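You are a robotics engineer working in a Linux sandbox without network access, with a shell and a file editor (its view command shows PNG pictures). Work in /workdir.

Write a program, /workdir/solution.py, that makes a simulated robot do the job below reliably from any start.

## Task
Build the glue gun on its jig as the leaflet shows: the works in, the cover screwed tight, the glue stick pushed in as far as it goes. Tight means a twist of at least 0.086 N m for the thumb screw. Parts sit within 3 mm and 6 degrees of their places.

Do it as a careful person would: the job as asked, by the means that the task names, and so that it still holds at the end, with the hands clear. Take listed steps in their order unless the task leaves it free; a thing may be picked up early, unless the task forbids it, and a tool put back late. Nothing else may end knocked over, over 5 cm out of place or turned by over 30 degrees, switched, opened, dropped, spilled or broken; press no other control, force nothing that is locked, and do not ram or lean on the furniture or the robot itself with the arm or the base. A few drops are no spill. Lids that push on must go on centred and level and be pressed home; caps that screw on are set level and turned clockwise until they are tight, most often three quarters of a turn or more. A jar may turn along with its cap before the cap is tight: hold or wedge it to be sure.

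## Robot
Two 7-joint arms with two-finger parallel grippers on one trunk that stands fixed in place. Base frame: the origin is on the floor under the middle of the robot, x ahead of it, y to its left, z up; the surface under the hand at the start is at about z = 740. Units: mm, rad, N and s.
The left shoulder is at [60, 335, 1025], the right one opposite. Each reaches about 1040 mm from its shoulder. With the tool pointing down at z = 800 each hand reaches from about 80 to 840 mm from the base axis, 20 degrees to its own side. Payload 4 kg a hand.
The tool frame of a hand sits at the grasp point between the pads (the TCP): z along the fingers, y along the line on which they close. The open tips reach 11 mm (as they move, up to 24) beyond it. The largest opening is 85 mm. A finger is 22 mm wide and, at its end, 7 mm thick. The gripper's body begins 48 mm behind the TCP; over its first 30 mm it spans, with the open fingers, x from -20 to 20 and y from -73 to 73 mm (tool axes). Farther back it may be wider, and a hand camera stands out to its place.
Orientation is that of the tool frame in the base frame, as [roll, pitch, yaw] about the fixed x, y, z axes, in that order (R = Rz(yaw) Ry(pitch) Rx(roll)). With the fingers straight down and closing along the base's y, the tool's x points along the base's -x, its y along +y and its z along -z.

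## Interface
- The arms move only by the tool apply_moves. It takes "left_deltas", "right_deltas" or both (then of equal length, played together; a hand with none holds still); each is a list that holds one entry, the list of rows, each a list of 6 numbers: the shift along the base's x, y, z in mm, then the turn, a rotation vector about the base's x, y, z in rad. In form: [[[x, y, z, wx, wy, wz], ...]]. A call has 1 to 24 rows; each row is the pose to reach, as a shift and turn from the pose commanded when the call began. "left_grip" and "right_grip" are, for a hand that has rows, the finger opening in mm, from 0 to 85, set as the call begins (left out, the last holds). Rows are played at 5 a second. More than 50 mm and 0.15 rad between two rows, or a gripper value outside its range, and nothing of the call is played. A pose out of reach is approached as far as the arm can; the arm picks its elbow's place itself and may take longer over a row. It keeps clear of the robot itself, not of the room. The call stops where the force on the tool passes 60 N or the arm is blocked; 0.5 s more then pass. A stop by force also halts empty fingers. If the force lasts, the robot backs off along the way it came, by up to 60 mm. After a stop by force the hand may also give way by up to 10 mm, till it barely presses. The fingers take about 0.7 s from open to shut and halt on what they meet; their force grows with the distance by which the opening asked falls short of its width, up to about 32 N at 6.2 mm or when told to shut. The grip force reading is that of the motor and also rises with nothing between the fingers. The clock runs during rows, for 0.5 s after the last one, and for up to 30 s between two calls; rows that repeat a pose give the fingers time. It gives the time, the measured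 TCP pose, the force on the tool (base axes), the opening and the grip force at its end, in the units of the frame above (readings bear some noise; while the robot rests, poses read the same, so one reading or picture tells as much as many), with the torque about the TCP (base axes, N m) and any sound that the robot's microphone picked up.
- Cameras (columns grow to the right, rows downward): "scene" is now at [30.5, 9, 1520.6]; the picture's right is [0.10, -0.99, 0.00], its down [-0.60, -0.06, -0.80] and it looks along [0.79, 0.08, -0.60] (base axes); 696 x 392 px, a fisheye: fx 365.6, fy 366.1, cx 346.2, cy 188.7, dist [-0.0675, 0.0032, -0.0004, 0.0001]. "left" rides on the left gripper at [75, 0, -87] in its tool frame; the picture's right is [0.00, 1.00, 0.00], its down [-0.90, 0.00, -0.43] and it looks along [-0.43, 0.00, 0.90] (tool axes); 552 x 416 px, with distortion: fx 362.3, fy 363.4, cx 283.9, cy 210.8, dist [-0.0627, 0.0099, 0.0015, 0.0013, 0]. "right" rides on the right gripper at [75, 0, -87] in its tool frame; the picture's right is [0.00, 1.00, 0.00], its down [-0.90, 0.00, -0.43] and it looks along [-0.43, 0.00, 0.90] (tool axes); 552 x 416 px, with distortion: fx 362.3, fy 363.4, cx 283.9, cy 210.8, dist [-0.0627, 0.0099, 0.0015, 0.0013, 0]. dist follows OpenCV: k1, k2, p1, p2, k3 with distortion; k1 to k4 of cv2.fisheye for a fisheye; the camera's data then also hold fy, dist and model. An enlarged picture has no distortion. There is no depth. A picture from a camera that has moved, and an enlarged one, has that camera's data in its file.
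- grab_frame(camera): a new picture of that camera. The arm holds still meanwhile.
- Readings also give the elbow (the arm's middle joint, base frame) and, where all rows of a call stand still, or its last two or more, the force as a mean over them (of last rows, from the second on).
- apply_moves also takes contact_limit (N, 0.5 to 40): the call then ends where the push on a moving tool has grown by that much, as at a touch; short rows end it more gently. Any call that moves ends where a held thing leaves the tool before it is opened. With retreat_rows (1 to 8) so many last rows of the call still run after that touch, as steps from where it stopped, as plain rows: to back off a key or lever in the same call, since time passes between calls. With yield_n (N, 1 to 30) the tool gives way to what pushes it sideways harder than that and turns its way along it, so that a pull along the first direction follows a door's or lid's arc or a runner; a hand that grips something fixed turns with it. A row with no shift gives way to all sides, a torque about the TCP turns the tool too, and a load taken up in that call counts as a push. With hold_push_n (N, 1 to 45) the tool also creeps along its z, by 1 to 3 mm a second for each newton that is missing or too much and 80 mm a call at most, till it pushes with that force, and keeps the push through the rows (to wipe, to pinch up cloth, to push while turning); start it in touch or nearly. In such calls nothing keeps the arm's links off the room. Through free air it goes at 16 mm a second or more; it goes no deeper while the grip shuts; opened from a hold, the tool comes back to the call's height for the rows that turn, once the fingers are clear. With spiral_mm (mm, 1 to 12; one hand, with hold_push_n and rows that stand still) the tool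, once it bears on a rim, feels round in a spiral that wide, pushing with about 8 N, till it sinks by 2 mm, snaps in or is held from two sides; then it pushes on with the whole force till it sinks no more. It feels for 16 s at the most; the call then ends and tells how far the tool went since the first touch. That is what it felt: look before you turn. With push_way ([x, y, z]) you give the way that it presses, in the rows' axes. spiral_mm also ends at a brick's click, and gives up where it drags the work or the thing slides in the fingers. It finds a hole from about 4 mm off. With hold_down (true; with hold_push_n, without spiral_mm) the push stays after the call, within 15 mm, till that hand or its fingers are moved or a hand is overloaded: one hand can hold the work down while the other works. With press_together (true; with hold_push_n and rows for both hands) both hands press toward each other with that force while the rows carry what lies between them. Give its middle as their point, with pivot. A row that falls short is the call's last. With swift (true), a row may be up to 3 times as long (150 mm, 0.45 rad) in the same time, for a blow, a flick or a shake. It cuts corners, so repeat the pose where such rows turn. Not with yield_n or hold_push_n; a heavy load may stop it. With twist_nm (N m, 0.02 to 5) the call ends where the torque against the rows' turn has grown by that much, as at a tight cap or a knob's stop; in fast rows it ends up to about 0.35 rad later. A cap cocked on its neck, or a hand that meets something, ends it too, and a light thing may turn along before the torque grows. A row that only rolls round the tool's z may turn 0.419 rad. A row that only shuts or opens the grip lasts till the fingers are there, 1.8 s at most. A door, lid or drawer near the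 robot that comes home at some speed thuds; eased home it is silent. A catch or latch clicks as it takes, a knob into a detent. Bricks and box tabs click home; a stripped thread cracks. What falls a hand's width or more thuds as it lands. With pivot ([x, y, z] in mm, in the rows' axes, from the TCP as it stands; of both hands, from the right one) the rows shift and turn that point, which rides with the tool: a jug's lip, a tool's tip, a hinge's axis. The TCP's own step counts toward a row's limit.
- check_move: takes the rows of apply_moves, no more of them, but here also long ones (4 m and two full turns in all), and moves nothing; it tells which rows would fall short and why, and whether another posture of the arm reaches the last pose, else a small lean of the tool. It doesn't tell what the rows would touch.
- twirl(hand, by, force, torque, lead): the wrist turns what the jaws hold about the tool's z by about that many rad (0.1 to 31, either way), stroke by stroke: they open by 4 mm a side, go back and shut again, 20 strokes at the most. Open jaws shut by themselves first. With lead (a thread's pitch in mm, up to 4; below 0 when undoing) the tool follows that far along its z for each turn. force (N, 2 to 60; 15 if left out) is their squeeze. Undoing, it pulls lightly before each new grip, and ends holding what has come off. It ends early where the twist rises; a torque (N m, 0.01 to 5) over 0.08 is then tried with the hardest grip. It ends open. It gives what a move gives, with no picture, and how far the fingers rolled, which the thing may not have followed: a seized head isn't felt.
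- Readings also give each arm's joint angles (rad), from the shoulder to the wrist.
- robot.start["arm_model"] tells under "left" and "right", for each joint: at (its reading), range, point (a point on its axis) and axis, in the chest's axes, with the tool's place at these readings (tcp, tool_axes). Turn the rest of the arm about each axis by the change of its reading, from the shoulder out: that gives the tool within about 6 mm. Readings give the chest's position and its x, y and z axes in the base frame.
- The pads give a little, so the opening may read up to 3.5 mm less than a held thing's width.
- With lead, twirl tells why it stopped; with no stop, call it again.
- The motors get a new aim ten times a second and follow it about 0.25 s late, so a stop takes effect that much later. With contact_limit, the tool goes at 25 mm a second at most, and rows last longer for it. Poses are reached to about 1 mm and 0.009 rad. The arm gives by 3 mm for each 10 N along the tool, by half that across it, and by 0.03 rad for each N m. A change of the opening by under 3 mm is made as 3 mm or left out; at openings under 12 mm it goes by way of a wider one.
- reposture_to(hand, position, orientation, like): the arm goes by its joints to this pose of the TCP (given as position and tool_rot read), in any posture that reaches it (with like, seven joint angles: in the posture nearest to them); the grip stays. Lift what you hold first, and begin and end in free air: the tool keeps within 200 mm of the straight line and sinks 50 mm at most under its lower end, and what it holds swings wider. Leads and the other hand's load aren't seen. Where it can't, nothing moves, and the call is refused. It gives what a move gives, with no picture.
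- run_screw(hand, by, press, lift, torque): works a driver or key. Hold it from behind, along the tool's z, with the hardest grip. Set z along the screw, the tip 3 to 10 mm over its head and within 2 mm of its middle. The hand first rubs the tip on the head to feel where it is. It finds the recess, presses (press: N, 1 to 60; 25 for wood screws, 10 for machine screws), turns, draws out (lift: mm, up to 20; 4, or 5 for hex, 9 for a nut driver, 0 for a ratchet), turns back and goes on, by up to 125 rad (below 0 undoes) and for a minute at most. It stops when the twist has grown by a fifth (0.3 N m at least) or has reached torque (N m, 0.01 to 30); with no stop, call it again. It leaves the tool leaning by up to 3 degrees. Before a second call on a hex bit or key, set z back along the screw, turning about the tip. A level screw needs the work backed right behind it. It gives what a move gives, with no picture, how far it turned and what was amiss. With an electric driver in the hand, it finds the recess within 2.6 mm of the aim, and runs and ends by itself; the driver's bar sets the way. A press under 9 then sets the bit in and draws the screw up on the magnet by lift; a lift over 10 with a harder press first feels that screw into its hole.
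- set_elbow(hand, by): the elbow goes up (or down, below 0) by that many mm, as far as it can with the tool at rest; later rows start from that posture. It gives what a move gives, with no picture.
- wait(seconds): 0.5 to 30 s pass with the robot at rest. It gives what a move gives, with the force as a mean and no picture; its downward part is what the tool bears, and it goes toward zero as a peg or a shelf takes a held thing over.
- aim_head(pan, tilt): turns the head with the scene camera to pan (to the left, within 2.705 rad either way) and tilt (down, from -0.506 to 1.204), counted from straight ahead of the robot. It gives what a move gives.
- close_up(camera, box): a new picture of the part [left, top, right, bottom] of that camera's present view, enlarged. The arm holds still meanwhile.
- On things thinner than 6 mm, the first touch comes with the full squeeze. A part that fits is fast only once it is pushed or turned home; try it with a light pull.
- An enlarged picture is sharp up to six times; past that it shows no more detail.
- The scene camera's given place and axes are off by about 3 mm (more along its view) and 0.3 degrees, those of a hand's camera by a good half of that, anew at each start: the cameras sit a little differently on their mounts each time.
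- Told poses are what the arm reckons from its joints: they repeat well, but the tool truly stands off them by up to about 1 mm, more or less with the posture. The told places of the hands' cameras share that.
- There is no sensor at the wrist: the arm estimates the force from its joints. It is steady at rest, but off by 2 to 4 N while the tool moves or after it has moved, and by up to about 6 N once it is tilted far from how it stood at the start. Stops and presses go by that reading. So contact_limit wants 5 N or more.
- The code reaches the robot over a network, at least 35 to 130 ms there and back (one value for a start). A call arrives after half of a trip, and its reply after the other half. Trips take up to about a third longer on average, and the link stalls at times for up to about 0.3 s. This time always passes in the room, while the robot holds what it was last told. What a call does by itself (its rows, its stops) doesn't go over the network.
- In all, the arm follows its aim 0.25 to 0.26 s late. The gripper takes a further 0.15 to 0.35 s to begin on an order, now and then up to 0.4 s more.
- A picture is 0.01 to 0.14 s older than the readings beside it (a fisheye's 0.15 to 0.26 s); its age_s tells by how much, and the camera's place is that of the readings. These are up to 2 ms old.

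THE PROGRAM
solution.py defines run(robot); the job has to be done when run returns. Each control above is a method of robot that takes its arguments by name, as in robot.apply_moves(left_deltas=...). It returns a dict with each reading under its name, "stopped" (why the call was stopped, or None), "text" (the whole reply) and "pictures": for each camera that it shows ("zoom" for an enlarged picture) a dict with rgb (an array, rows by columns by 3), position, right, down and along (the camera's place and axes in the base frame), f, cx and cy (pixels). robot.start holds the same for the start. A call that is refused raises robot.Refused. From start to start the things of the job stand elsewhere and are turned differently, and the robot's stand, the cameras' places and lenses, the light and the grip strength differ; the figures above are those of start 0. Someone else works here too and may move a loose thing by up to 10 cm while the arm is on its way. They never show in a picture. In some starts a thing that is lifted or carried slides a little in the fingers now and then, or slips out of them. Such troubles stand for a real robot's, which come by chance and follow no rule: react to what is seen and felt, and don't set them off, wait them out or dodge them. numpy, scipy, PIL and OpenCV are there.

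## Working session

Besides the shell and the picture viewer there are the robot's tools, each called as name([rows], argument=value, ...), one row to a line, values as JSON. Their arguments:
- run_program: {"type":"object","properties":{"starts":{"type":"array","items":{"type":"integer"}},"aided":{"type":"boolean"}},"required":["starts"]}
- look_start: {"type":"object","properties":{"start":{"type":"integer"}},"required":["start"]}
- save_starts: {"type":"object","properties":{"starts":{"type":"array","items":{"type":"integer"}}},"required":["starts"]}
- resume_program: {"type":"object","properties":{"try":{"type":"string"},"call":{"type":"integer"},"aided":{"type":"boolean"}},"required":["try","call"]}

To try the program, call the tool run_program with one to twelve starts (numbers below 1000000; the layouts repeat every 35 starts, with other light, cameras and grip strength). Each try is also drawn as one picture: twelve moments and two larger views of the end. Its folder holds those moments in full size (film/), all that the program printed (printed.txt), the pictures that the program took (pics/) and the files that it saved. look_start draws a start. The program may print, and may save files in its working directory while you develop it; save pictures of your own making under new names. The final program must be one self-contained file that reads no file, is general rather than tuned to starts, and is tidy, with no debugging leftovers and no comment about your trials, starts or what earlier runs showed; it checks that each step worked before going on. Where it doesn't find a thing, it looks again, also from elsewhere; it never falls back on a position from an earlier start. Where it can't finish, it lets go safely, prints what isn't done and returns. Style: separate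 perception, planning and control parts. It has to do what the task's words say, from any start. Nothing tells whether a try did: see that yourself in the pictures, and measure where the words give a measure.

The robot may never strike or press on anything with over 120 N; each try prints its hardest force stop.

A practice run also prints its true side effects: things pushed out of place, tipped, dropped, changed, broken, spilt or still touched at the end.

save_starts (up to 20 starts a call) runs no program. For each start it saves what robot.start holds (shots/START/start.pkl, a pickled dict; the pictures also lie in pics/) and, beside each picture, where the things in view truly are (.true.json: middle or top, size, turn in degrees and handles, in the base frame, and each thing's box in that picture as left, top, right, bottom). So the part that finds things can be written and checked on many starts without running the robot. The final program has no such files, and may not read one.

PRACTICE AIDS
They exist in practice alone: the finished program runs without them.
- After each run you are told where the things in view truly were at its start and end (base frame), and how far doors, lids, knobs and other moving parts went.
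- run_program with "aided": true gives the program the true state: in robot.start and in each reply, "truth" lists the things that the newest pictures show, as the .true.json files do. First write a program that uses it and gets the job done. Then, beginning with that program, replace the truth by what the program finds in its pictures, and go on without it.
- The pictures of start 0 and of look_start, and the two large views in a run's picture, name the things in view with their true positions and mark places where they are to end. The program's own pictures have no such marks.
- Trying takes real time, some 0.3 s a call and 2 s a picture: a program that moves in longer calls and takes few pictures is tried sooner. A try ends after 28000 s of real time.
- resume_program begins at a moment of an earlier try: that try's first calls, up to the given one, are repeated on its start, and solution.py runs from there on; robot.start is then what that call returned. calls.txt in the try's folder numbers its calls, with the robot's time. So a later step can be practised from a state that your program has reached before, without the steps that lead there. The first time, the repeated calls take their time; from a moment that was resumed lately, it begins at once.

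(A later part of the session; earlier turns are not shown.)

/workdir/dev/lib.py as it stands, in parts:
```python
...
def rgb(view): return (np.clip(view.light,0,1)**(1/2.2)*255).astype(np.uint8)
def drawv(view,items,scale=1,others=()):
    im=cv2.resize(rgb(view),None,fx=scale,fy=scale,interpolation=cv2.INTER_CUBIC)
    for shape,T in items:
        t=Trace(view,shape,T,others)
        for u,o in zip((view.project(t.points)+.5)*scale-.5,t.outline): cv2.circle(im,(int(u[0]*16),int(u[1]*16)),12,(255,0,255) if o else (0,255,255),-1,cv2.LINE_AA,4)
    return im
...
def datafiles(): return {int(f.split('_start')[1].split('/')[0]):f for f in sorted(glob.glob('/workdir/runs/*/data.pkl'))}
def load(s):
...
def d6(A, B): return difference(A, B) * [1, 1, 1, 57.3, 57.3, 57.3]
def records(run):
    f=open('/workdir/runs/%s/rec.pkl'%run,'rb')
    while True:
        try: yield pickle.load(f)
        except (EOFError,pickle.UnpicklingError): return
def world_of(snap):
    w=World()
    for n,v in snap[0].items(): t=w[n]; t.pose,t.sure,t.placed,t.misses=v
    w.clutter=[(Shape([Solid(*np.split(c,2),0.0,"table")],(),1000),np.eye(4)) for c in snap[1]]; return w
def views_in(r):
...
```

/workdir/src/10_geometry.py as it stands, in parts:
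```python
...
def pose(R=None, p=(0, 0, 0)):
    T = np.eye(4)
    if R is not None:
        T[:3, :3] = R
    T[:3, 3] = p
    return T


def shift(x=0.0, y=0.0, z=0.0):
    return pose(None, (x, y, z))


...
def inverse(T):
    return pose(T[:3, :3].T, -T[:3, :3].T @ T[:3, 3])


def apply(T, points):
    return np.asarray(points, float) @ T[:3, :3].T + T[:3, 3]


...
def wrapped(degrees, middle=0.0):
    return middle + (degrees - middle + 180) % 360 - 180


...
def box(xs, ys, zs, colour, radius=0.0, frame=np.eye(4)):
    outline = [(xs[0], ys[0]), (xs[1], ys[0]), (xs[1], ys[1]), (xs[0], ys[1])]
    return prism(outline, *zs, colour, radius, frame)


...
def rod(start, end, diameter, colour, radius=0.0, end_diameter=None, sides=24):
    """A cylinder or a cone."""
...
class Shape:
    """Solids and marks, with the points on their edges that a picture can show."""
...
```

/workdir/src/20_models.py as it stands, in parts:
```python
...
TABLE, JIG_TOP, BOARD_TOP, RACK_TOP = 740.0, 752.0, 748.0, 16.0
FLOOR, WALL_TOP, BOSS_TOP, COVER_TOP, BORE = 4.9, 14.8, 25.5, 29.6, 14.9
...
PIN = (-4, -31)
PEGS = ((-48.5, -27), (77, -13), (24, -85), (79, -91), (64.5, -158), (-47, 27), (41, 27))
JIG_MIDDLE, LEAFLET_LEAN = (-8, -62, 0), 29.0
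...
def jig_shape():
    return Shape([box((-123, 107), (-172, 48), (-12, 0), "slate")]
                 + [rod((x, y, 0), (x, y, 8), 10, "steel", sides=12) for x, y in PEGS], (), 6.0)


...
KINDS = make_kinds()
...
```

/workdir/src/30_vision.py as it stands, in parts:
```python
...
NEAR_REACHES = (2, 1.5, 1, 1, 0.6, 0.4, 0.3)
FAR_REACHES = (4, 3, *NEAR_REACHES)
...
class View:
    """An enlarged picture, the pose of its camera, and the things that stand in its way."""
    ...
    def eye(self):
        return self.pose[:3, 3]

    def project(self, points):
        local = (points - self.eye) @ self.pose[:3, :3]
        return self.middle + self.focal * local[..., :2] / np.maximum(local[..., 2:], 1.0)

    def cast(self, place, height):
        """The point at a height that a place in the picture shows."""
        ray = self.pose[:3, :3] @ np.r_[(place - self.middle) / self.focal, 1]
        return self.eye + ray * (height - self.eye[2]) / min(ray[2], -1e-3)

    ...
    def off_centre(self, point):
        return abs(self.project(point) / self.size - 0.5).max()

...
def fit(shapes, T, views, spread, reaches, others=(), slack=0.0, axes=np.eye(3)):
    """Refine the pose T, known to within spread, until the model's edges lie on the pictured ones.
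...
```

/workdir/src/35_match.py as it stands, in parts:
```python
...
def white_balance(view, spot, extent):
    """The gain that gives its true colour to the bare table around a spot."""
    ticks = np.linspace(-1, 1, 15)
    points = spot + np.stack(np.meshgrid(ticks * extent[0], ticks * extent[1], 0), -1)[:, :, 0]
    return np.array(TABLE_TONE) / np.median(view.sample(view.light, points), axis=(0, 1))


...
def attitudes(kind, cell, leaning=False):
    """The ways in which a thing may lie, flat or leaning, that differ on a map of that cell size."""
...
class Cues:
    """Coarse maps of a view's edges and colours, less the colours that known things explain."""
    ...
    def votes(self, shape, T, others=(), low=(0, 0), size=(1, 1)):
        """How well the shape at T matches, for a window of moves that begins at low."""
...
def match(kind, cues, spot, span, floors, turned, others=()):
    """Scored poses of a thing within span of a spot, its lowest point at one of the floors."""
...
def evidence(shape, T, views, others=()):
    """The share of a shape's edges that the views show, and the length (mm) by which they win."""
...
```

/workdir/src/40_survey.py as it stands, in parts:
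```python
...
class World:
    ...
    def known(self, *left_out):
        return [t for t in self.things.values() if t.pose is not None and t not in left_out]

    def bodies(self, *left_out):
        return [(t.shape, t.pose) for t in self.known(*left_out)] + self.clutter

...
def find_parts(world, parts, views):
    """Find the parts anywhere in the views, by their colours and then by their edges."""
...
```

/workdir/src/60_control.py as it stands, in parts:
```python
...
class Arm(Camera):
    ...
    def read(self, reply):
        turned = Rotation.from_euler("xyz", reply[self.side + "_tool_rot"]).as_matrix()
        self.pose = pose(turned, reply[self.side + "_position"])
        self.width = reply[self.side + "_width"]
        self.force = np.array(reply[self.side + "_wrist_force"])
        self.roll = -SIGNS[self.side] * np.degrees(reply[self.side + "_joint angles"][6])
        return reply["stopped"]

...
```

View /workdir/tmp/a.png

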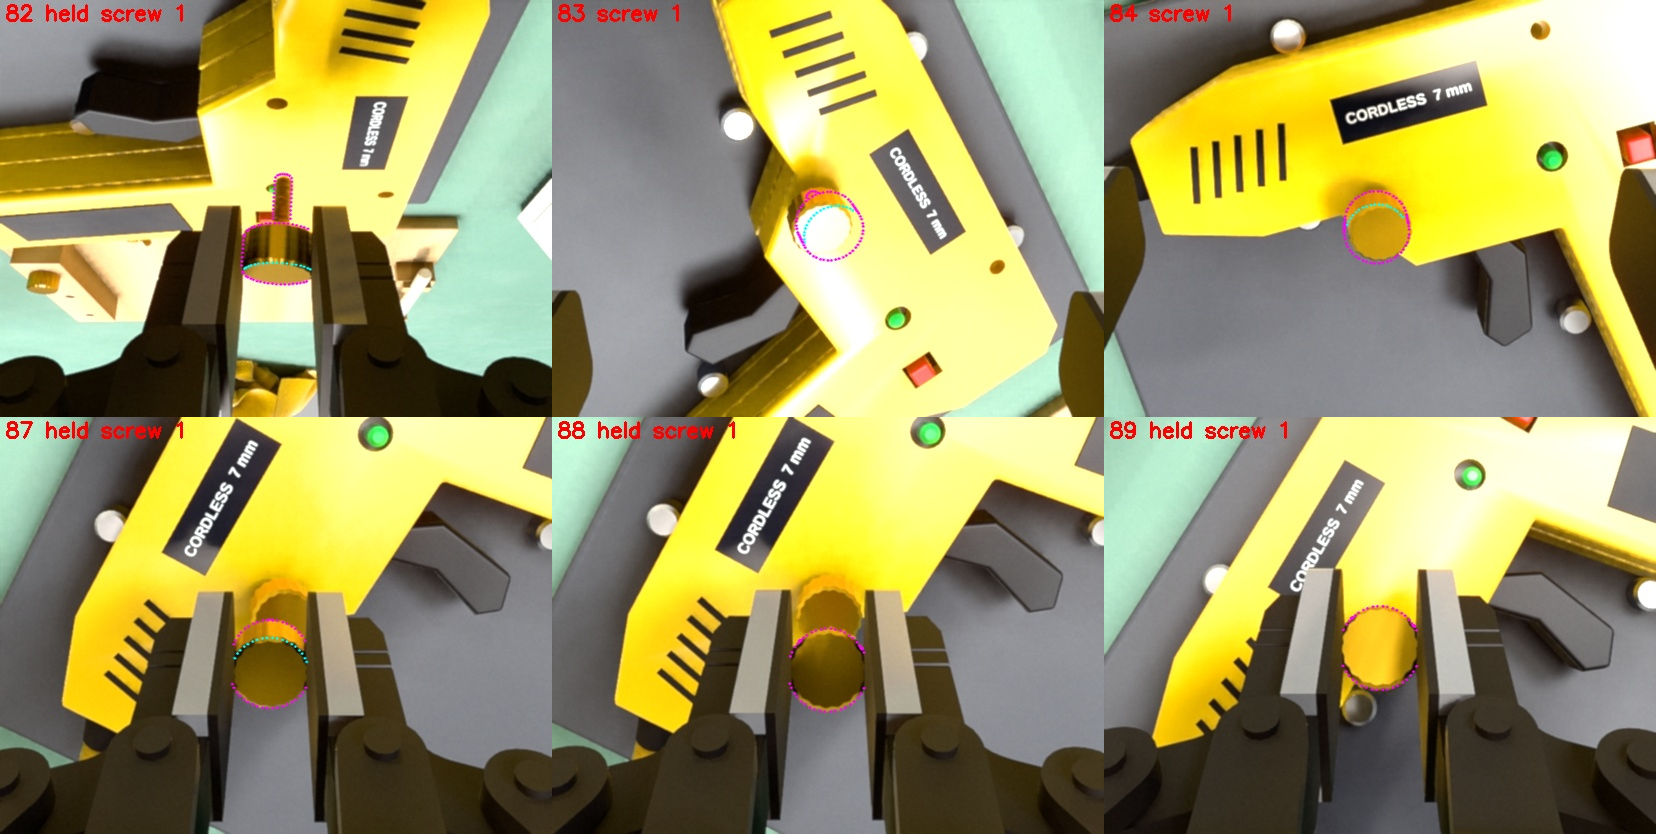

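```bash
cd /workdir && ls runs/037_start4 | grep -v "^n[0-9]"; sed -n '598,603p' runs/037_start4/calls.txt | cut -c1-400; grep -h "!" runs/037_*/log.txt | cut -c1-260 | head -30
```

```text
calls.txt
film
film.png
log.txt
pics
printed.txt
rec.pkl
solution.py
state150.pkl
state170.pkl
state189.pkl
state209.pkl
state232.pkl
state272.pkl
state318.pkl
state363.pkl
state44.pkl
state593.pkl
state64.pkl
state85.pkl
598 1061.8 s apply_moves
599 1062.0 s close_up
600 1064.4 s apply_moves
601 1065.6 s apply_moves
602 1067.1 s apply_moves
603 1068.9 s apply_moves
 197 c118    ! apply_moves stopped in row 7 (left hand): the held thing left the tool; the commanded pose is now the measured one ()
 447 c237    ! apply_moves stopped in row 18 (left hand): the arm was blocked (upper arm on something outside); the commanded pose is now (the left upper arm leant on something, up to 65 N hardest press of base, trunk or arm so far: 65 N stops so far: 1)
1065 c601    ! apply_moves stopped in row 1 (right hand): the held thing left the tool; the commanded pose is now the measured one (hardest press of base, trunk or arm so far: 65 N stops so far: 1)
 453 c260    ! apply_moves stopped in row 7 (left hand): the held thing left the tool; the commanded pose is now the measured one ()
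 519 c308    ! apply_moves stopped in row 8 (left hand): the held thing left the tool; the commanded pose is now the measured one ()
```

```bash
cd /workdir && for s in 2 6 14 0 4 8; do echo "#### $s"; sed '/== the cover/,$d' runs/037_start$s/log.txt | grep -E "NOTFOUND|FAILED|LAY|SHORT|NONE|MISSING|swing|push|stage" | cut -c1-190; done
```

```text
#### 2
 356 c211  push
 378 c221  push
#### 6
  85 c64  plan heater NONE 0.3s
  85 c64  plan heater NONE 0.7s
 111 c77  LAY DOWN 0.00
 433 c253  push
 448 c262  push
#### 14
 139 c91  plan heater (left 20 stage 13.99 10 10) 0.4s
 516 c287  push
 536 c297  push
#### 0
  32 c36 find_parts ((sleeve 83 [748. 290. 758.]) (heater 89 [780. 152. 758.]) (guide 79 [699. 172. 758.]) (carriage 38 [754. 232. 758.]) (pilot light 38 [783. 289. 761.]) (switch 91 [620. 3
 197 c118   TRAVEL SHORT left [  4.2  75.   24.5   0.3   0.8 -11.6] goal [729.  -30.5 826.7] [698.1  43.9  67.9  35.8] roll 7.91
 197 c118  LAY DOWN 0.00
 205 c136 find_parts ((carriage 49 [680. 111. 748.]) (pilot light 33 [783. 289. 761.]) (switch 90 [620. 320. 746.]) (trigger 114 [538. 193. 748.]) (charging module 84 [578. 305. 745.]) (cell
 225 c147  plan carriage (left 20 stage 26.47 40 49) 0.9s
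 443 c248  plan charging module (left 20 stage 20.47 49 40) 1.5s
 512 c284  PICK FAILED ((0.16 -25.52) (0.20 0.02)) width 72.40 20.10
 518 c288   measure cell NOTFOUND (0.31 0.38 True) at [515.3  65.8 749. ] moved [0. 0. 0.] up (1.00 -0.00 0.00) (n50 n51)
 523 c307 find_parts ((cell 161 [491. 126. 749.]) (screw 1 56 [ 547. -278.  748.]) (screw 2 50 [ 593. -244.  761.]) (screw 3 40 [ 648. -619.  748.])) MISSING (stick)
 569 c333  push
 589 c343  push
#### 4
  34 c37 find_parts ((sleeve 92 [681. 317. 749.]) (heater 85 [731. 201. 758.]) (guide 88 [650. 154. 758.]) (carriage 44 [681. 204. 758.]) (pilot light 40 [699. 258. 761.]) (switch 83 [530. 2
 197 c117  plan guide (left 18 stage 17.29 54 35) 0.8s
 439 c236  plan charging module (left 20 stage 20.47 50 40) 1.6s
 447 c237   TRAVEL SHORT left [-0.7 -5.7  7.9  0.2 -0.1 -0.1] goal [535.8 331.4 801.3] [ 487.4 -130.4   47.7   31.7] roll -77.81
 447 c237  PICK FAILED None width 26.80 13.30
 456 c241  plan charging module (right 20 stage 21.47 50 40) 0.9s
 579 c307  push
 668 c354  push
#### 8
 154 c91  plan guide (right 20 stage 26.24 50 40) 1.5s
 391 c213  LAY DOWN 0.00
 412 c239  plan charging module (left 20 stage 28.13 30 29) 1.1s
 453 c260   TRAVEL SHORT left [-98.1  18.3  24.2   0.1  -0.1  39.2] goal [619.1 -36.5 824.2] [ 677.3 -124.3   75.    25.6] roll -96.37
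 453 c260  LAY DOWN 0.00
 475 c286  plan charging module (left 20 stage 20.47 50 40) 1.1s
 519 c308   TRAVEL SHORT left [-1.7  0.6 23.4  0.2  0.   1.9] goal [618.8 -36.5 824.3] [ 677.1 -124.3   75.    25.6] roll -138.31
 519 c308  LAY DOWN 0.00
 601 c369  push
 620 c379  push
```

```bash
cd /workdir && sed -n '/== the heater/,/== the guide/p' runs/037_start6/log.txt | cut -c1-190; sed -n '/== the charging/,/== the cell/p' runs/037_start8/log.txt | cut -c1-170 | grep -v anchor;  sed -n '/== the trigger/,/== the charging/p' runs/037_start8/log.txt | cut -c1-170 | grep -v anchor
```

```text
  78 c60 == the heater
  85 c64   measure heater ok (0.59 0.74 True) at [753.7 282.  758.5] moved [-2.4 -1.7  0.5] up (0.01 0.59 0.81) (n5 n6)
  85 c64  plan heater NONE 0.3s
  85 c64  plan heater NONE 0.7s
  95 c68   measure heater ok (0.54 0.74 True) at [753.8 281.8 758.4] moved [ 0.1 -0.2 -0.2] up (0.01 0.18 0.98) (n7 n8)
  95 c68  plan heater (left 20 final 4.34 11 5) 0.1s
 105 c73  pick ((0.61 62.36) (0.60 0.38)) width 20.40 
 107 c75   held ((0.67 60.92) (0.68 61.95)) [ 0.3 -0.5 -0.3  0.2 -1.6 -0.6] n9
 107 c75   anchor housing (0.74 290.60) [-0.1 -0.2 -0.1] rise 0.56 
 111 c77   lower 6.96 xy [ 1.9 -0.1  0.  -0.4  0. ] F [-1.8  0.8  7.8]
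 111 c77  LAY DOWN 0.00
 122 c100 find_parts ((heater 106 [743. 149. 770.]) (guide 87 [713. 254. 758.]) (carriage 48 [704. 327. 758.]) (pilot light 42 [777. 374. 761.]) (switch 79 [750. 392. 762.]) (trigger 150 [51
 141 c104   anchor housing (0.55 230.56) [-0.5  0.8 -1.6] rise -1.38 
 141 c104   measure heater ok (0.67 0.75 False) at [742.8 149.3 767.2] moved [-0.5  0.4 -2.8] up (-0.00 -0.00 1.00) (n10 n11)
 141 c104   error heater ([0.4 1.  0.3] [-0.   0.  -0.1]) 
 141 c104 == the guide
 370 c203 == the charging module
 379 c207   measure charging module ok (0.68 0.99 False) at [740.2 354.3 748.6] moved [-0.9 -2.6 -0.4] up (0.00 -0.00 1.00) (n38 n39)
 379 c207  plan charging module (left 20 final 3.27 0 0) 0.6s
 388 c212  pick ((0.82 48.26) (0.28 1.04)) width 19.90 
 391 c213  LAY DOWN 0.00
 398 c235 find_parts ((charging module 15 [606. -47. 769.]) (cell 166 [535. 111. 749.]) (stick 64 [ 569. -168.  768.]) (screw 1 62 [ 557. -340.  748.]) (screw 2 59 [ 654.
 412 c239   measure charging module ok (0.77 0.63 True) at [614.2 -37.6 768.5] moved [ 7.8  9.2 -0.5] up (-0.27 0.80 0.54) (n40 n41)
 412 c239   error charging module ([ 1.1 -4.7  2.6] [47.3 32.7  9.9]) 
 412 c239  plan charging module (left 20 stage 28.13 30 29) 1.1s
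 425 c244  pick ((0.83 47.37) (0.50 0.16)) width 20.30 
 430 c246   held ((0.78 29.81) (0.90 34.47)) [ 0.5 -0.2  0.1 -0.9  1.9  2.7] n42
 433 c248   lower -0.49 xy [ 0.3  0.3  0.2  0.1 -0.3] F [0.8 0.  1.4]
 443 c254   measure charging module ok (0.79 1.19 False) at [429.8  -1.4 749. ] moved [-0.5 -1.7  0.4] up (0.00 -0.00 1.00) (n43 n44)
 443 c254  plan charging module (left 20 final 3.07 0 0) 0.1s
 452 c259  pick ((0.81 47.26) (0.28 0.32)) width 19.90 
 453 c260    ! apply_moves stopped in row 7 (left hand): the held thing left the tool; the commanded pose is now the measured one ()
 453 c260   TRAVEL SHORT left [-98.1  18.3  24.2   0.1  -0.1  39.2] goal [619.1 -36.5 824.2] [ 677.3 -124.3   75.    25.6] roll -96.37
 453 c260  LAY DOWN 0.00
 460 c282 find_parts ((charging module 87 [484. -22. 745.]) (cell 166 [535. 111. 749.]) (stick 65 [ 569. -168.  768.]) (screw 1 61 [ 557. -340.  748.]) (screw 2 59 [ 654.
 475 c286   measure charging module ok (0.70 1.00 False) at [485.4 -21.  745. ] moved [1.4 1.1 0. ] up (0.00 1.00 -0.00) (n45 n46)
 475 c286  plan charging module (left 20 stage 20.47 50 40) 1.1s
 486 c291  pick ((0.59 26.76) (0.27 0.10)) width 19.90 
 490 c293   held ((0.79 33.88) (0.82 35.60)) [-0.   0.7  0.1  0.4 -0.7 -0.5] n47
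 493 c295   lower -0.19 xy [ 0.3  0.1  0.  -0.   0. ] F [0.6 0.  0.2]
 503 c301   measure charging module ok (0.75 1.20 False) at [430.8  -0.3 748.7] moved [ 0.5 -0.4 -0.1] up (-0.00 0.00 1.00) (n48 n49)
 503 c301  plan charging module (left 20 final 3.07 0 0) 0.1s
 512 c306  pick ((0.68 34.88) (0.73 0.28)) width 19.90 
 519 c308    ! apply_moves stopped in row 8 (left hand): the held thing left the tool; the commanded pose is now the measured one ()
 519 c308   TRAVEL SHORT left [-1.7  0.6 23.4  0.2  0.   1.9] goal [618.8 -36.5 824.3] [ 677.1 -124.3   75.    25.6] roll -138.31
 519 c308  LAY DOWN 0.00
 526 c330 find_parts ((charging module 33 [608. -38. 770.]) (cell 166 [535. 111. 749.]) (stick 65 [ 569. -168.  768.]) (screw 1 62 [ 557. -340.  748.]) (screw 2 59 [ 654.
 540 c334   measure charging module ok (0.73 0.45 False) at [608.6 -35.6 770.7] moved [0.5 2.1 0.7] up (0.01 -0.11 0.99) (n50 n51)
 540 c334   error charging module ([ -1.1 -10.4   4.8] [6.4 1.5 0.4]) 
 540 c334  plan charging module (left 20 final 3.79 6 0) 0.1s
 549 c339  pick ((0.87 52.95) (0.14 0.64)) width 19.90 
 556 c342   held ((0.80 27.47) (0.80 27.90)) [-1.1 -0.1 -0.2 -0.1 -0.1  0.3] n52
 560 c344   lower -0.78 xy [ 0.4 -0.5  0.1 -0.1 -0. ] F [ 0.  -0.5  1.6]
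 569 c350   measure charging module ok (0.83 0.93 False) at [618.8 -36.8 766.1] moved [-0.5 -0.1  0.9] up (-0.00 -0.00 1.00) (n53 n54)
 569 c350   error charging module ([ 0.4 -0.1  0.2] [0.  0.  0.5]) 
 569 c350 == the cell
 332 c183 == the trigger
 340 c187   measure trigger ok (0.66 0.85 False) at [562.4 228.3 753.8] moved [ 2.7 -0.6 -2.4] up (0.18 0.25 0.95) (n33 n34)
 340 c187  plan trigger (left 12.40 final 4.03 25 9) 0.7s
 354 c193  pick ((0.70 98.55) (0.59 0.51)) width 12.30 
 357 c195   held ((0.61 60.32) (0.62 61.41)) [ 0.1  0.1  0.3  0.6 -0.3  1.1] n35
 361 c197   lower -0.45 xy [ 0.4 -0.2  0.1  0.1 -0.1] F [-1.   0.3  2. ]
 370 c203   measure trigger ok (0.64 0.78 False) at [687.6  21.9 764.6] moved [-0.4  0.2 -0.9] up (-0.02 0.05 1.00) (n36 n37)
 370 c203   error trigger ([-0.1  0.  -0.1] [2.9 0.9 1.3]) 
 370 c203 == the charging module
```

```bash
cd /workdir && python - <<'E'
import cv2,numpy as np,glob,json
ims=[]
for s in (6,0,8,4):
    fs=sorted(glob.glob('runs/037_start%d/pics/*_scene.png'%s))
    n=int(fs[1].split('/')[-1][:3])
    im=cv2.imread('runs/037_start%d/pics/%03d_zoom.png'%(s,n+2)); ims.append(im[130:530]); print(fs,im.shape)
cv2.imwrite('tmp/a.png',np.vstack([np.hstack(ims[:2]),np.hstack(ims[2:])]))
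E
```

```text
['runs/037_start6/pics/000_scene.png', 'runs/037_start6/pics/017_scene.png'] (696, 696, 3)
['runs/037_start0/pics/000_scene.png', 'runs/037_start0/pics/017_scene.png'] (696, 696, 3)
['runs/037_start8/pics/000_scene.png', 'runs/037_start8/pics/016_scene.png'] (696, 696, 3)
['runs/037_start4/pics/000_scene.png', 'runs/037_start4/pics/016_scene.png'] (696, 696, 3)
```

View /workdir/tmp/a.png

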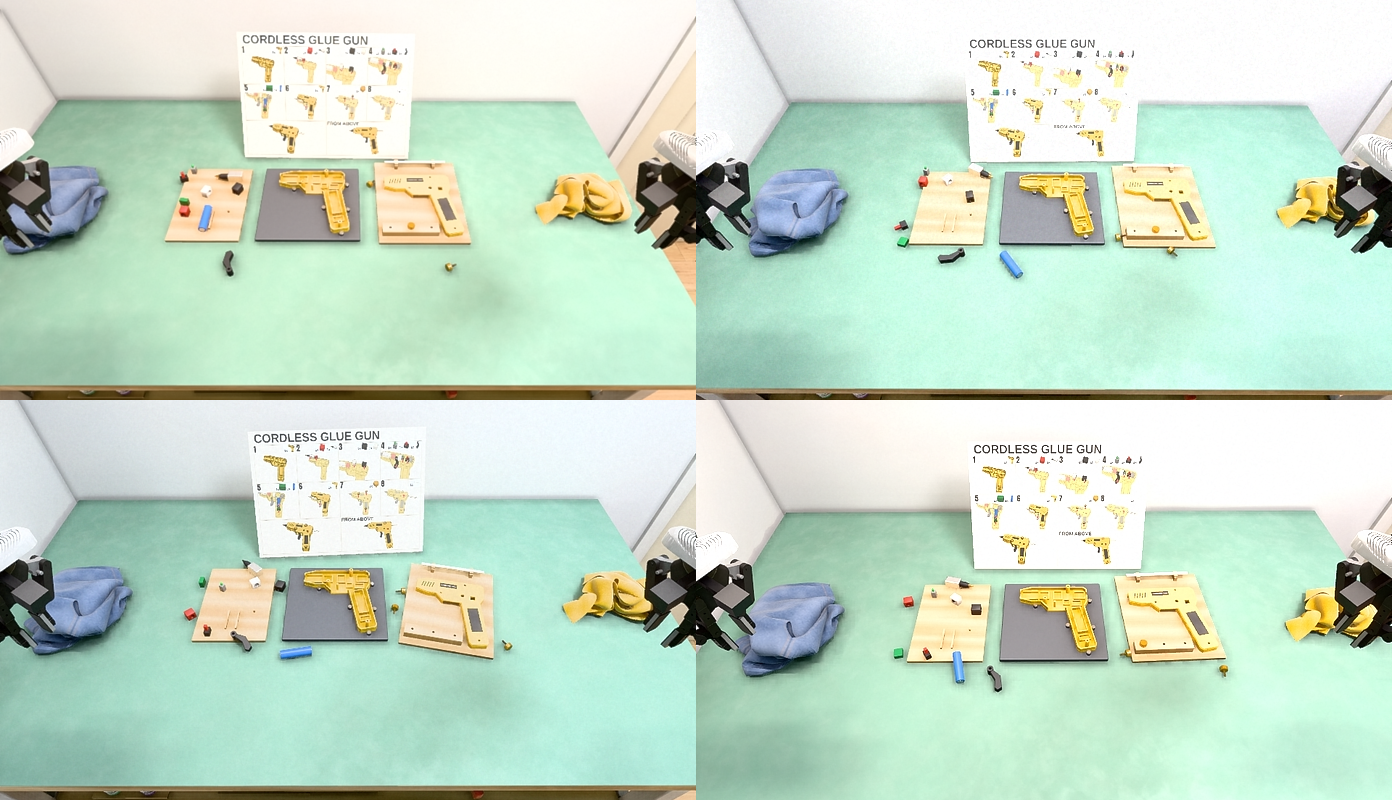

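```bash
cd /workdir && cat >> dev/lib.py <<'E'
import json
def picview(run,n,gain=1):
    d=json.load(open('/workdir/runs/%s/pics/%03d_zoom.json'%(run,n))); d['rgb']=cv2.imread('/workdir/runs/%s/pics/%03d_zoom.png'%(run,n))[...,::-1]
    return View(d,np.eye(4),gain)
def wide_of(run):
    n=int(sorted(glob.glob('/workdir/runs/%s/pics/*_scene.png'%run))[1].split('/')[-1][:3])
    g=white_balance(picview(run,n+1),np.array([400,0,740.]),(50,300)); return picview(run,n+2,g)
E
cat > dev/q9.py <<'E'
exec(open('/workdir/dev/lib.py').read())
from multiprocessing import Pool
cv2.setNumThreads(1)
def one(s):
    if isinstance(s,str): wide=wide_of(s)
    else:
        V,T=load(s); wide=V[0]
    cues=Cues(wide,wide.cast(wide.middle,TABLE),4.0); k=KINDS['cover']; t=time.time()
    found=sorted([(sc,T) for x in (520,700) for y in (-380,-130,120) for sc,T in match(k,[cues],np.array([x,y,755.]),128,[BOARD_TOP],attitudes(k,cues.cell))],key=lambda i:-i[0])
    out=[]
    for sc,T in found:
        c=apply(T,k.shape.centre)
        if all(np.linalg.norm(c-o)>30 or abs(wrapped(y-np.degrees(np.arctan2(T[1,0],T[0,0]))))>20 for _,o,y in out): out.append((sc,c,np.degrees(np.arctan2(T[1,0],T[0,0]))))
    return '%s %.1fs '%(s,time.time()-t)+' | '.join('%.0f (%.0f %.0f) %.0f'%(sc,*c[:2],y) for sc,c,y in out[:5])
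with Pool(2) as p: print(*p.map(one,['037_start%d'%s for s in (2,6,14,0,4,8)]+list(datafiles()),1),sep='\n')
E
OMP_NUM_THREADS=1 python dev/q9.py
```

```text
037_start2 2.4s 523 (632 -26) -91 | 355 (624 -276) -91 | 156 (588 -280) 170 | 150 (612 -130) 90 | 143 (648 -150) 9
037_start6 2.4s 352 (684 80) -91 | 153 (672 -170) -91 | 76 (636 -22) 85 | 55 (620 -178) 179 | 39 (632 -508) -44
037_start14 1.9s 499 (672 16) -86 | 226 (664 -234) -86 | 131 (636 -242) 170 | 127 (644 -86) 94 | 120 (700 -70) 28
037_start0 2.3s 413 (680 -22) -91 | 242 (664 -276) -96 | 114 (648 -130) 94 | 92 (648 -22) -86 | 71 (704 -110) 28
037_start4 2.8s 460 (632 -30) -91 | 267 (628 -284) -91 | 130 (580 -130) 90 | 110 (624 -134) 99 | 97 (600 -288) 175
037_start8 2.8s 425 (684 24) -86 | 120 (628 -82) 85 | 108 (648 -230) -100 | 89 (588 -234) 170 | 83 (808 4) 175
0 2.8s 509 (680 -26) -91 | 316 (664 -276) -91 | 181 (648 -22) -86 | 139 (628 -126) 90 | 127 (704 -110) 28
15 2.8s 525 (644 -70) -91 | 464 (620 -320) -91 | 202 (620 -182) 99 | 194 (600 -304) 170 | 185 (628 -316) 175
19 2.8s 590 (680 -126) -91 | 575 (668 -376) -91 | 220 (648 -122) -81 | 174 (772 -154) 151 | 172 (648 -230) 94
36 2.8s 567 (612 -324) -91 | 506 (636 -74) -91 | 256 (616 -316) 179 | 213 (684 -308) -6 | 183 (624 -316) -6
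39 2.1s 521 (628 -34) -96 | 481 (624 -284) -91 | 176 (600 -288) 179 | 152 (576 -130) 90 | 151 (612 -134) 99
40 2.0s 527 (624 -30) -91 | 343 (612 -276) -96 | 145 (608 -134) 94 | 138 (716 -46) 156 | 133 (648 32) -11
42 2.6s 586 (628 -284) -91 | 524 (636 -30) -96 | 254 (616 -260) 179 | 203 (624 -268) -6 | 202 (684 -264) -6
43 2.1s 528 (680 20) -86 | 347 (644 -230) -100 | 186 (648 24) -81 | 152 (644 -78) 90 | 149 (644 -226) 170
44 2.3s 514 (632 -74) -91 | 365 (628 -324) -91 | 163 (624 -320) 179 | 156 (580 -174) 90 | 154 (612 -182) 99
48 2.4s 534 (628 -30) -91 | 464 (620 -276) -91 | 189 (592 -284) 175 | 164 (604 -134) 94 | 153 (716 -50) 151
49 2.5s 552 (680 -230) -86 | 540 (684 20) -86 | 274 (648 -226) -81 | 224 (656 -234) 179 | 171 (672 -202) 90
57 2.4s 576 (668 -288) -91 | 569 (680 -30) -91 | 252 (648 -26) -91 | 170 (652 -292) 179 | 167 (780 -54) 156
```

```bash
cd /workdir && cat > dev/q10.py <<'E'
exec(open('/workdir/dev/lib.py').read())
cv2.setNumThreads(1)
def shp(r,z0=-12,grow=0): return Shape([box((-123-grow,107+grow),(-172-grow,48+grow),(z0,0),"slate",r)],(),4.0)
pegs=Shape([rod((x, y, 0), (x, y, 8), 10, "steel", sides=16) for x, y in PEGS],(),1.5)
ims=[]
for s in (2,6,14,4,8):
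    R=[r for r in records('037_start%d'%s) if r['what']=='anchor' and r['name']=='jig'][0]
    W=world_of(R['world']); V=views_in(R); cov=W['cover']; 
    C=fit(cov.shape,cov.pose,V,(3,3,3,.01,.01,.02),FAR_REACHES,(),.4); oth=[(cov.shape,C,.5),(W['housing'].shape,C@shift(z=-COVER_TOP),.5)]
    out=[]
    for name,sh in (('r0',shp(0)),('r1',shp(1)),('r2',shp(2)),('r3',shp(3)),('r4',shp(4)),('pegs',pegs)):
        T=fit(sh,C@shift(z=-COVER_TOP),V,(2,2,2,.001,.001,.02),FAR_REACHES,oth,.4); d=d6(inverse(C)@T,shift(z=-COVER_TOP))
        out.append('%s %.2f %s'%(name,evidence(sh,T,V,oth)[0],d[[0,1,2,5]].round(1)))
    print(s,*out,sep='\n   ')
    if s==6:
        T=C@shift(z=-COVER_TOP); ims=[drawv(v,[(KINDS['jig'].shape,T)],2,oth) for v in V]
cv2.imwrite('/workdir/tmp/a.png',np.hstack(ims)[...,::-1])
E
OMP_NUM_THREADS=1 python dev/q10.py
```

```text
2
   r0 0.57 [ 0.5 -0.3 -1.7 -0.1]
   r1 0.55 [ 0.5 -0.2 -0.9 -0.1]
   r2 0.53 [ 0.5 -0.2 -0.1 -0.1]
   r3 0.53 [ 0.5 -0.1  0.7 -0.1]
   r4 0.51 [ 0.5 -0.1  1.4 -0.1]
   pegs 0.38 [-0.2 -0.5 -1.1 -0.2]
6
   r0 0.42 [ 0.4  0.1 -2.   0.1]
   r1 0.40 [ 0.4  0.1 -1.3  0.1]
   r2 0.38 [ 0.4  0.1 -0.5  0.1]
   r3 0.38 [0.4 0.1 0.2 0.1]
   r4 0.37 [0.4 0.1 0.9 0.1]
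   pegs 0.40 [-0.4  0.1 -1.9  0.1]
14
   r0 0.43 [-0.1 -0.1 -1.6  0.3]
   r1 0.44 [-0.3 -0.  -1.   0.3]
   r2 0.45 [-0.3 -0.1 -0.4  0.3]
   r3 0.45 [-0.3  0.   0.2  0.3]
   r4 0.44 [-0.2  0.2  0.7  0.2]
   pegs 0.39 [-0.7 -1.  -1.2 -0. ]
4
   r0 0.77 [ 0.7 -0.4 -1.5 -0. ]
   r1 0.77 [ 0.7 -0.3 -0.8 -0. ]
   r2 0.76 [ 0.7 -0.3 -0.1 -0.1]
   r3 0.75 [ 0.7 -0.2  0.6 -0.1]
   r4 0.74 [ 0.7 -0.2  1.3 -0.1]
   pegs 0.42 [ 1.   0.  -0.1 -0.2]
8
   r0 0.64 [ 1.4 -0.  -1.7 -0.7]
   r1 0.63 [ 1.4 -0.  -1.  -0.7]
   r2 0.61 [ 1.4  0.  -0.3 -0.7]
   r3 0.60 [ 1.4  0.   0.4 -0.7]
   r4 0.58 [ 1.4  0.   1.1 -0.7]
   pegs 0.43 [ 1.4  0.  -0.6 -0.8]
```

View /workdir/tmp/a.png

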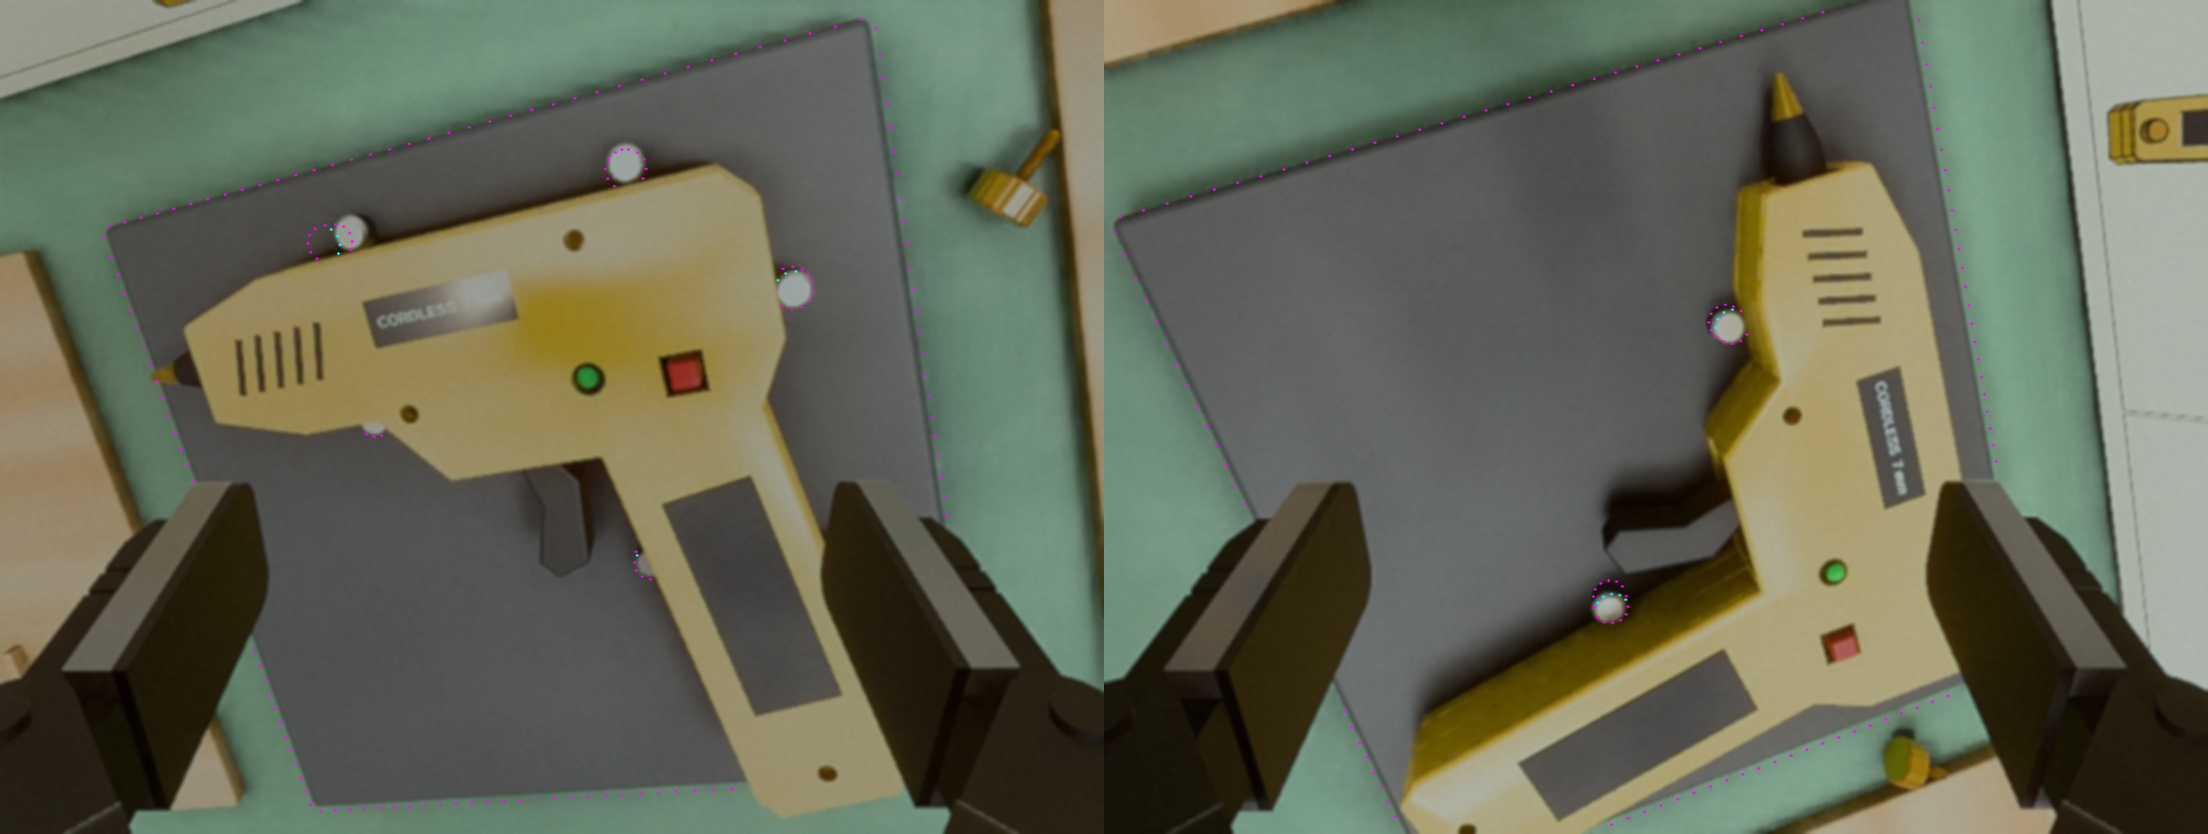

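```bash
cd /workdir && cat > dev/q10.py <<'E'
exec(open('/workdir/dev/lib.py').read())
cv2.setNumThreads(1)
plate=Shape([box((-123,107),(-172,48),(-12,0),"slate",2.2)],(),4.0)
peg=Shape([rod((0,0,6), (0,0, 8), 10, "steel",.5, sides=24)],(),1.)
P=list(PEGS); P[5]=(-39,27); res={}
for s in (2,6,14,4,8):
  for R in [r for r in records('037_start%d'%s) if r['what']=='anchor' and r['name']=='jig'][:2]:
    W=world_of(R['world']); V=views_in(R); cov=W['cover']; 
    C=fit(cov.shape,cov.pose,V,(3,3,3,.01,.01,.02),FAR_REACHES,(),.4); oth=[(cov.shape,C,.5),(W['housing'].shape,C@shift(z=-COVER_TOP),.5)]
    J=fit(plate,C@shift(z=-COVER_TOP),V,(2,2,2,.001,.001,.02),FAR_REACHES,oth,.4)
    for i,p in enumerate(P):
        T=fit(peg,J@shift(*p),V,(2,2,.3,1e-4,1e-4,1e-4),NEAR_REACHES,oth,.1); e=evidence(peg,T,V,oth)
        if e[1]>6: res.setdefault(i,[]).append((inverse(J)@T)[:3,3])
for i in sorted(res): print(P[i],len(res[i]),np.median(res[i],0).round(1),np.std(res[i],0).round(1))
E
OMP_NUM_THREADS=1 python dev/q10.py
```

```text
(-48.5, -27) 7 [-48.9 -26.6  -0. ] [0.4 0.2 0. ]
(77, -13) 2 [ 76.4 -13.5   0. ] [0.7 0.3 0. ]
(24, -85) 1 [ 24.5 -85.1  -0. ] [0. 0. 0.]
(79, -91) 4 [ 78.2 -92.    0. ] [0.5 0.1 0. ]
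(-39, 27) 2 [-38.3  27.   -0. ] [0.1 0.5 0. ]
(41, 27) 4 [41.6 27.3 -0. ] [0.2 0.2 0. ]
```

```bash
cd /workdir && sed -i 's/(64.5, -158), (-47, 27), (41, 27))/(64.5, -158), (-38.5, 27), (41, 27))/; s/(-12, 0), "slate")\]/(-12, 0), "slate", 2.2)]/' src/20_models.py && cat > dev/q11.py <<'E'
exec(open('/workdir/dev/lib.py').read())
cv2.setNumThreads(1); ims=[]
for s in (2,6,14,0,4,8):
    R=[r for r in records('037_start%d'%s) if r['what']=='find'][0]
    W=world_of(R['world']); V=views_in(R); k=KINDS['stick']; T=W['right board'].pose@shift(0,111,15.5); c0=T[:3,3]
    v=min(V,key=lambda v:v.off_centre(c0)); parts=[W[n] for n in R['names']]; bodies=W.bodies(*parts)
    hiding=[(t.shape,t.pose,-1.0) for t in W.known(*parts) if t.name in ("leaflet","cover","housing")]
    c=Cues(v,v.cast(v.size/2,BOARD_TOP),1.2,bodies)
    P=match(k,[c],c0,12,[760],attitudes(k,c.cell))[0][1]; P=fit(k.shape,P,[v],(2,2,.01,1e-4,1e-4,.1),(2,1.5,1,1))
    find_parts(W,[W['stick']],V)
    print(s,'votes',c.votes(k.shape,P,hiding).item(),(P-T)[:3,3],evidence(k.shape,P,[v]),[(int(sc),Q[:3,3].round()) for sc,_,Q in sorted(find_parts.found,key=lambda i:-i[0])[:3]])
    x,y=v.project(c0).astype(int); crop=lambda im:np.pad(im,((200,200),(200,200),(0,0)))[y+140:y+260,x:x+400]
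    w=cv2.resize(c.colours['white'],tuple(v.size)); ims.append(np.hstack([crop(rgb(v)),crop((np.dstack([w]*3)*255).astype(np.uint8))]))
cv2.imwrite('/workdir/tmp/a.png',cv2.resize(np.vstack(ims),None,fx=1.5,fy=1.5)[...,::-1])
E
OMP_NUM_THREADS=1 python dev/q11.py
```

```text
2 votes 273.7881427892383 [-0.229  0.154  0.018] (np.float64(0.5556719930017008), np.float64(81.52243653405127)) [(273, array([ 749., -274.,  764.])), (47, array([ 581., -369.,  752.])), (33, array([ 761., -255.,  752.]))]
6 votes 238.79462437848056 [ 1.575 -0.284 -0.642] (np.float64(0.6156936830310903), np.float64(99.38608004540558)) [(129, array([569., 304., 752.])), (55, array([642., 386., 752.])), (8, array([744., 305., 752.]))]
14 votes 253.67286905811514 [-0.777  0.167 -0.009] (np.float64(0.7697384921398912), np.float64(149.77873001842826)) [(254, array([ 798., -226.,  764.])), (54, array([ 562., -263.,  744.])), (46, array([ 582., -204.,  768.]))]
0 votes 215.27655313636208 [ 0.353 -0.134 -0.041] (np.float64(0.6401386511915246), np.float64(108.45510014213565)) [(15, array([589., 524., 744.])), (0, array([596., 552., 744.])), (-7, array([ 690., -261.,  752.]))]
4 votes 247.98537256764925 [ 1.593 -0.356  0.096] (np.float64(0.6252161428771749), np.float64(103.69697539525599)) [(-5, array([678., 203., 752.])), (-11, array([ 644., -263.,  752.])), (-13, array([702., 196., 752.]))]
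8 votes 207.77892064333994 [ 1.891  0.042 -0.595] (np.float64(0.6909253993006254), np.float64(123.07038472748849)) [(48, array([ 570., -163.,  768.])), (41, array([ 764., -262.,  752.])), (5, array([745., 257., 752.]))]
```

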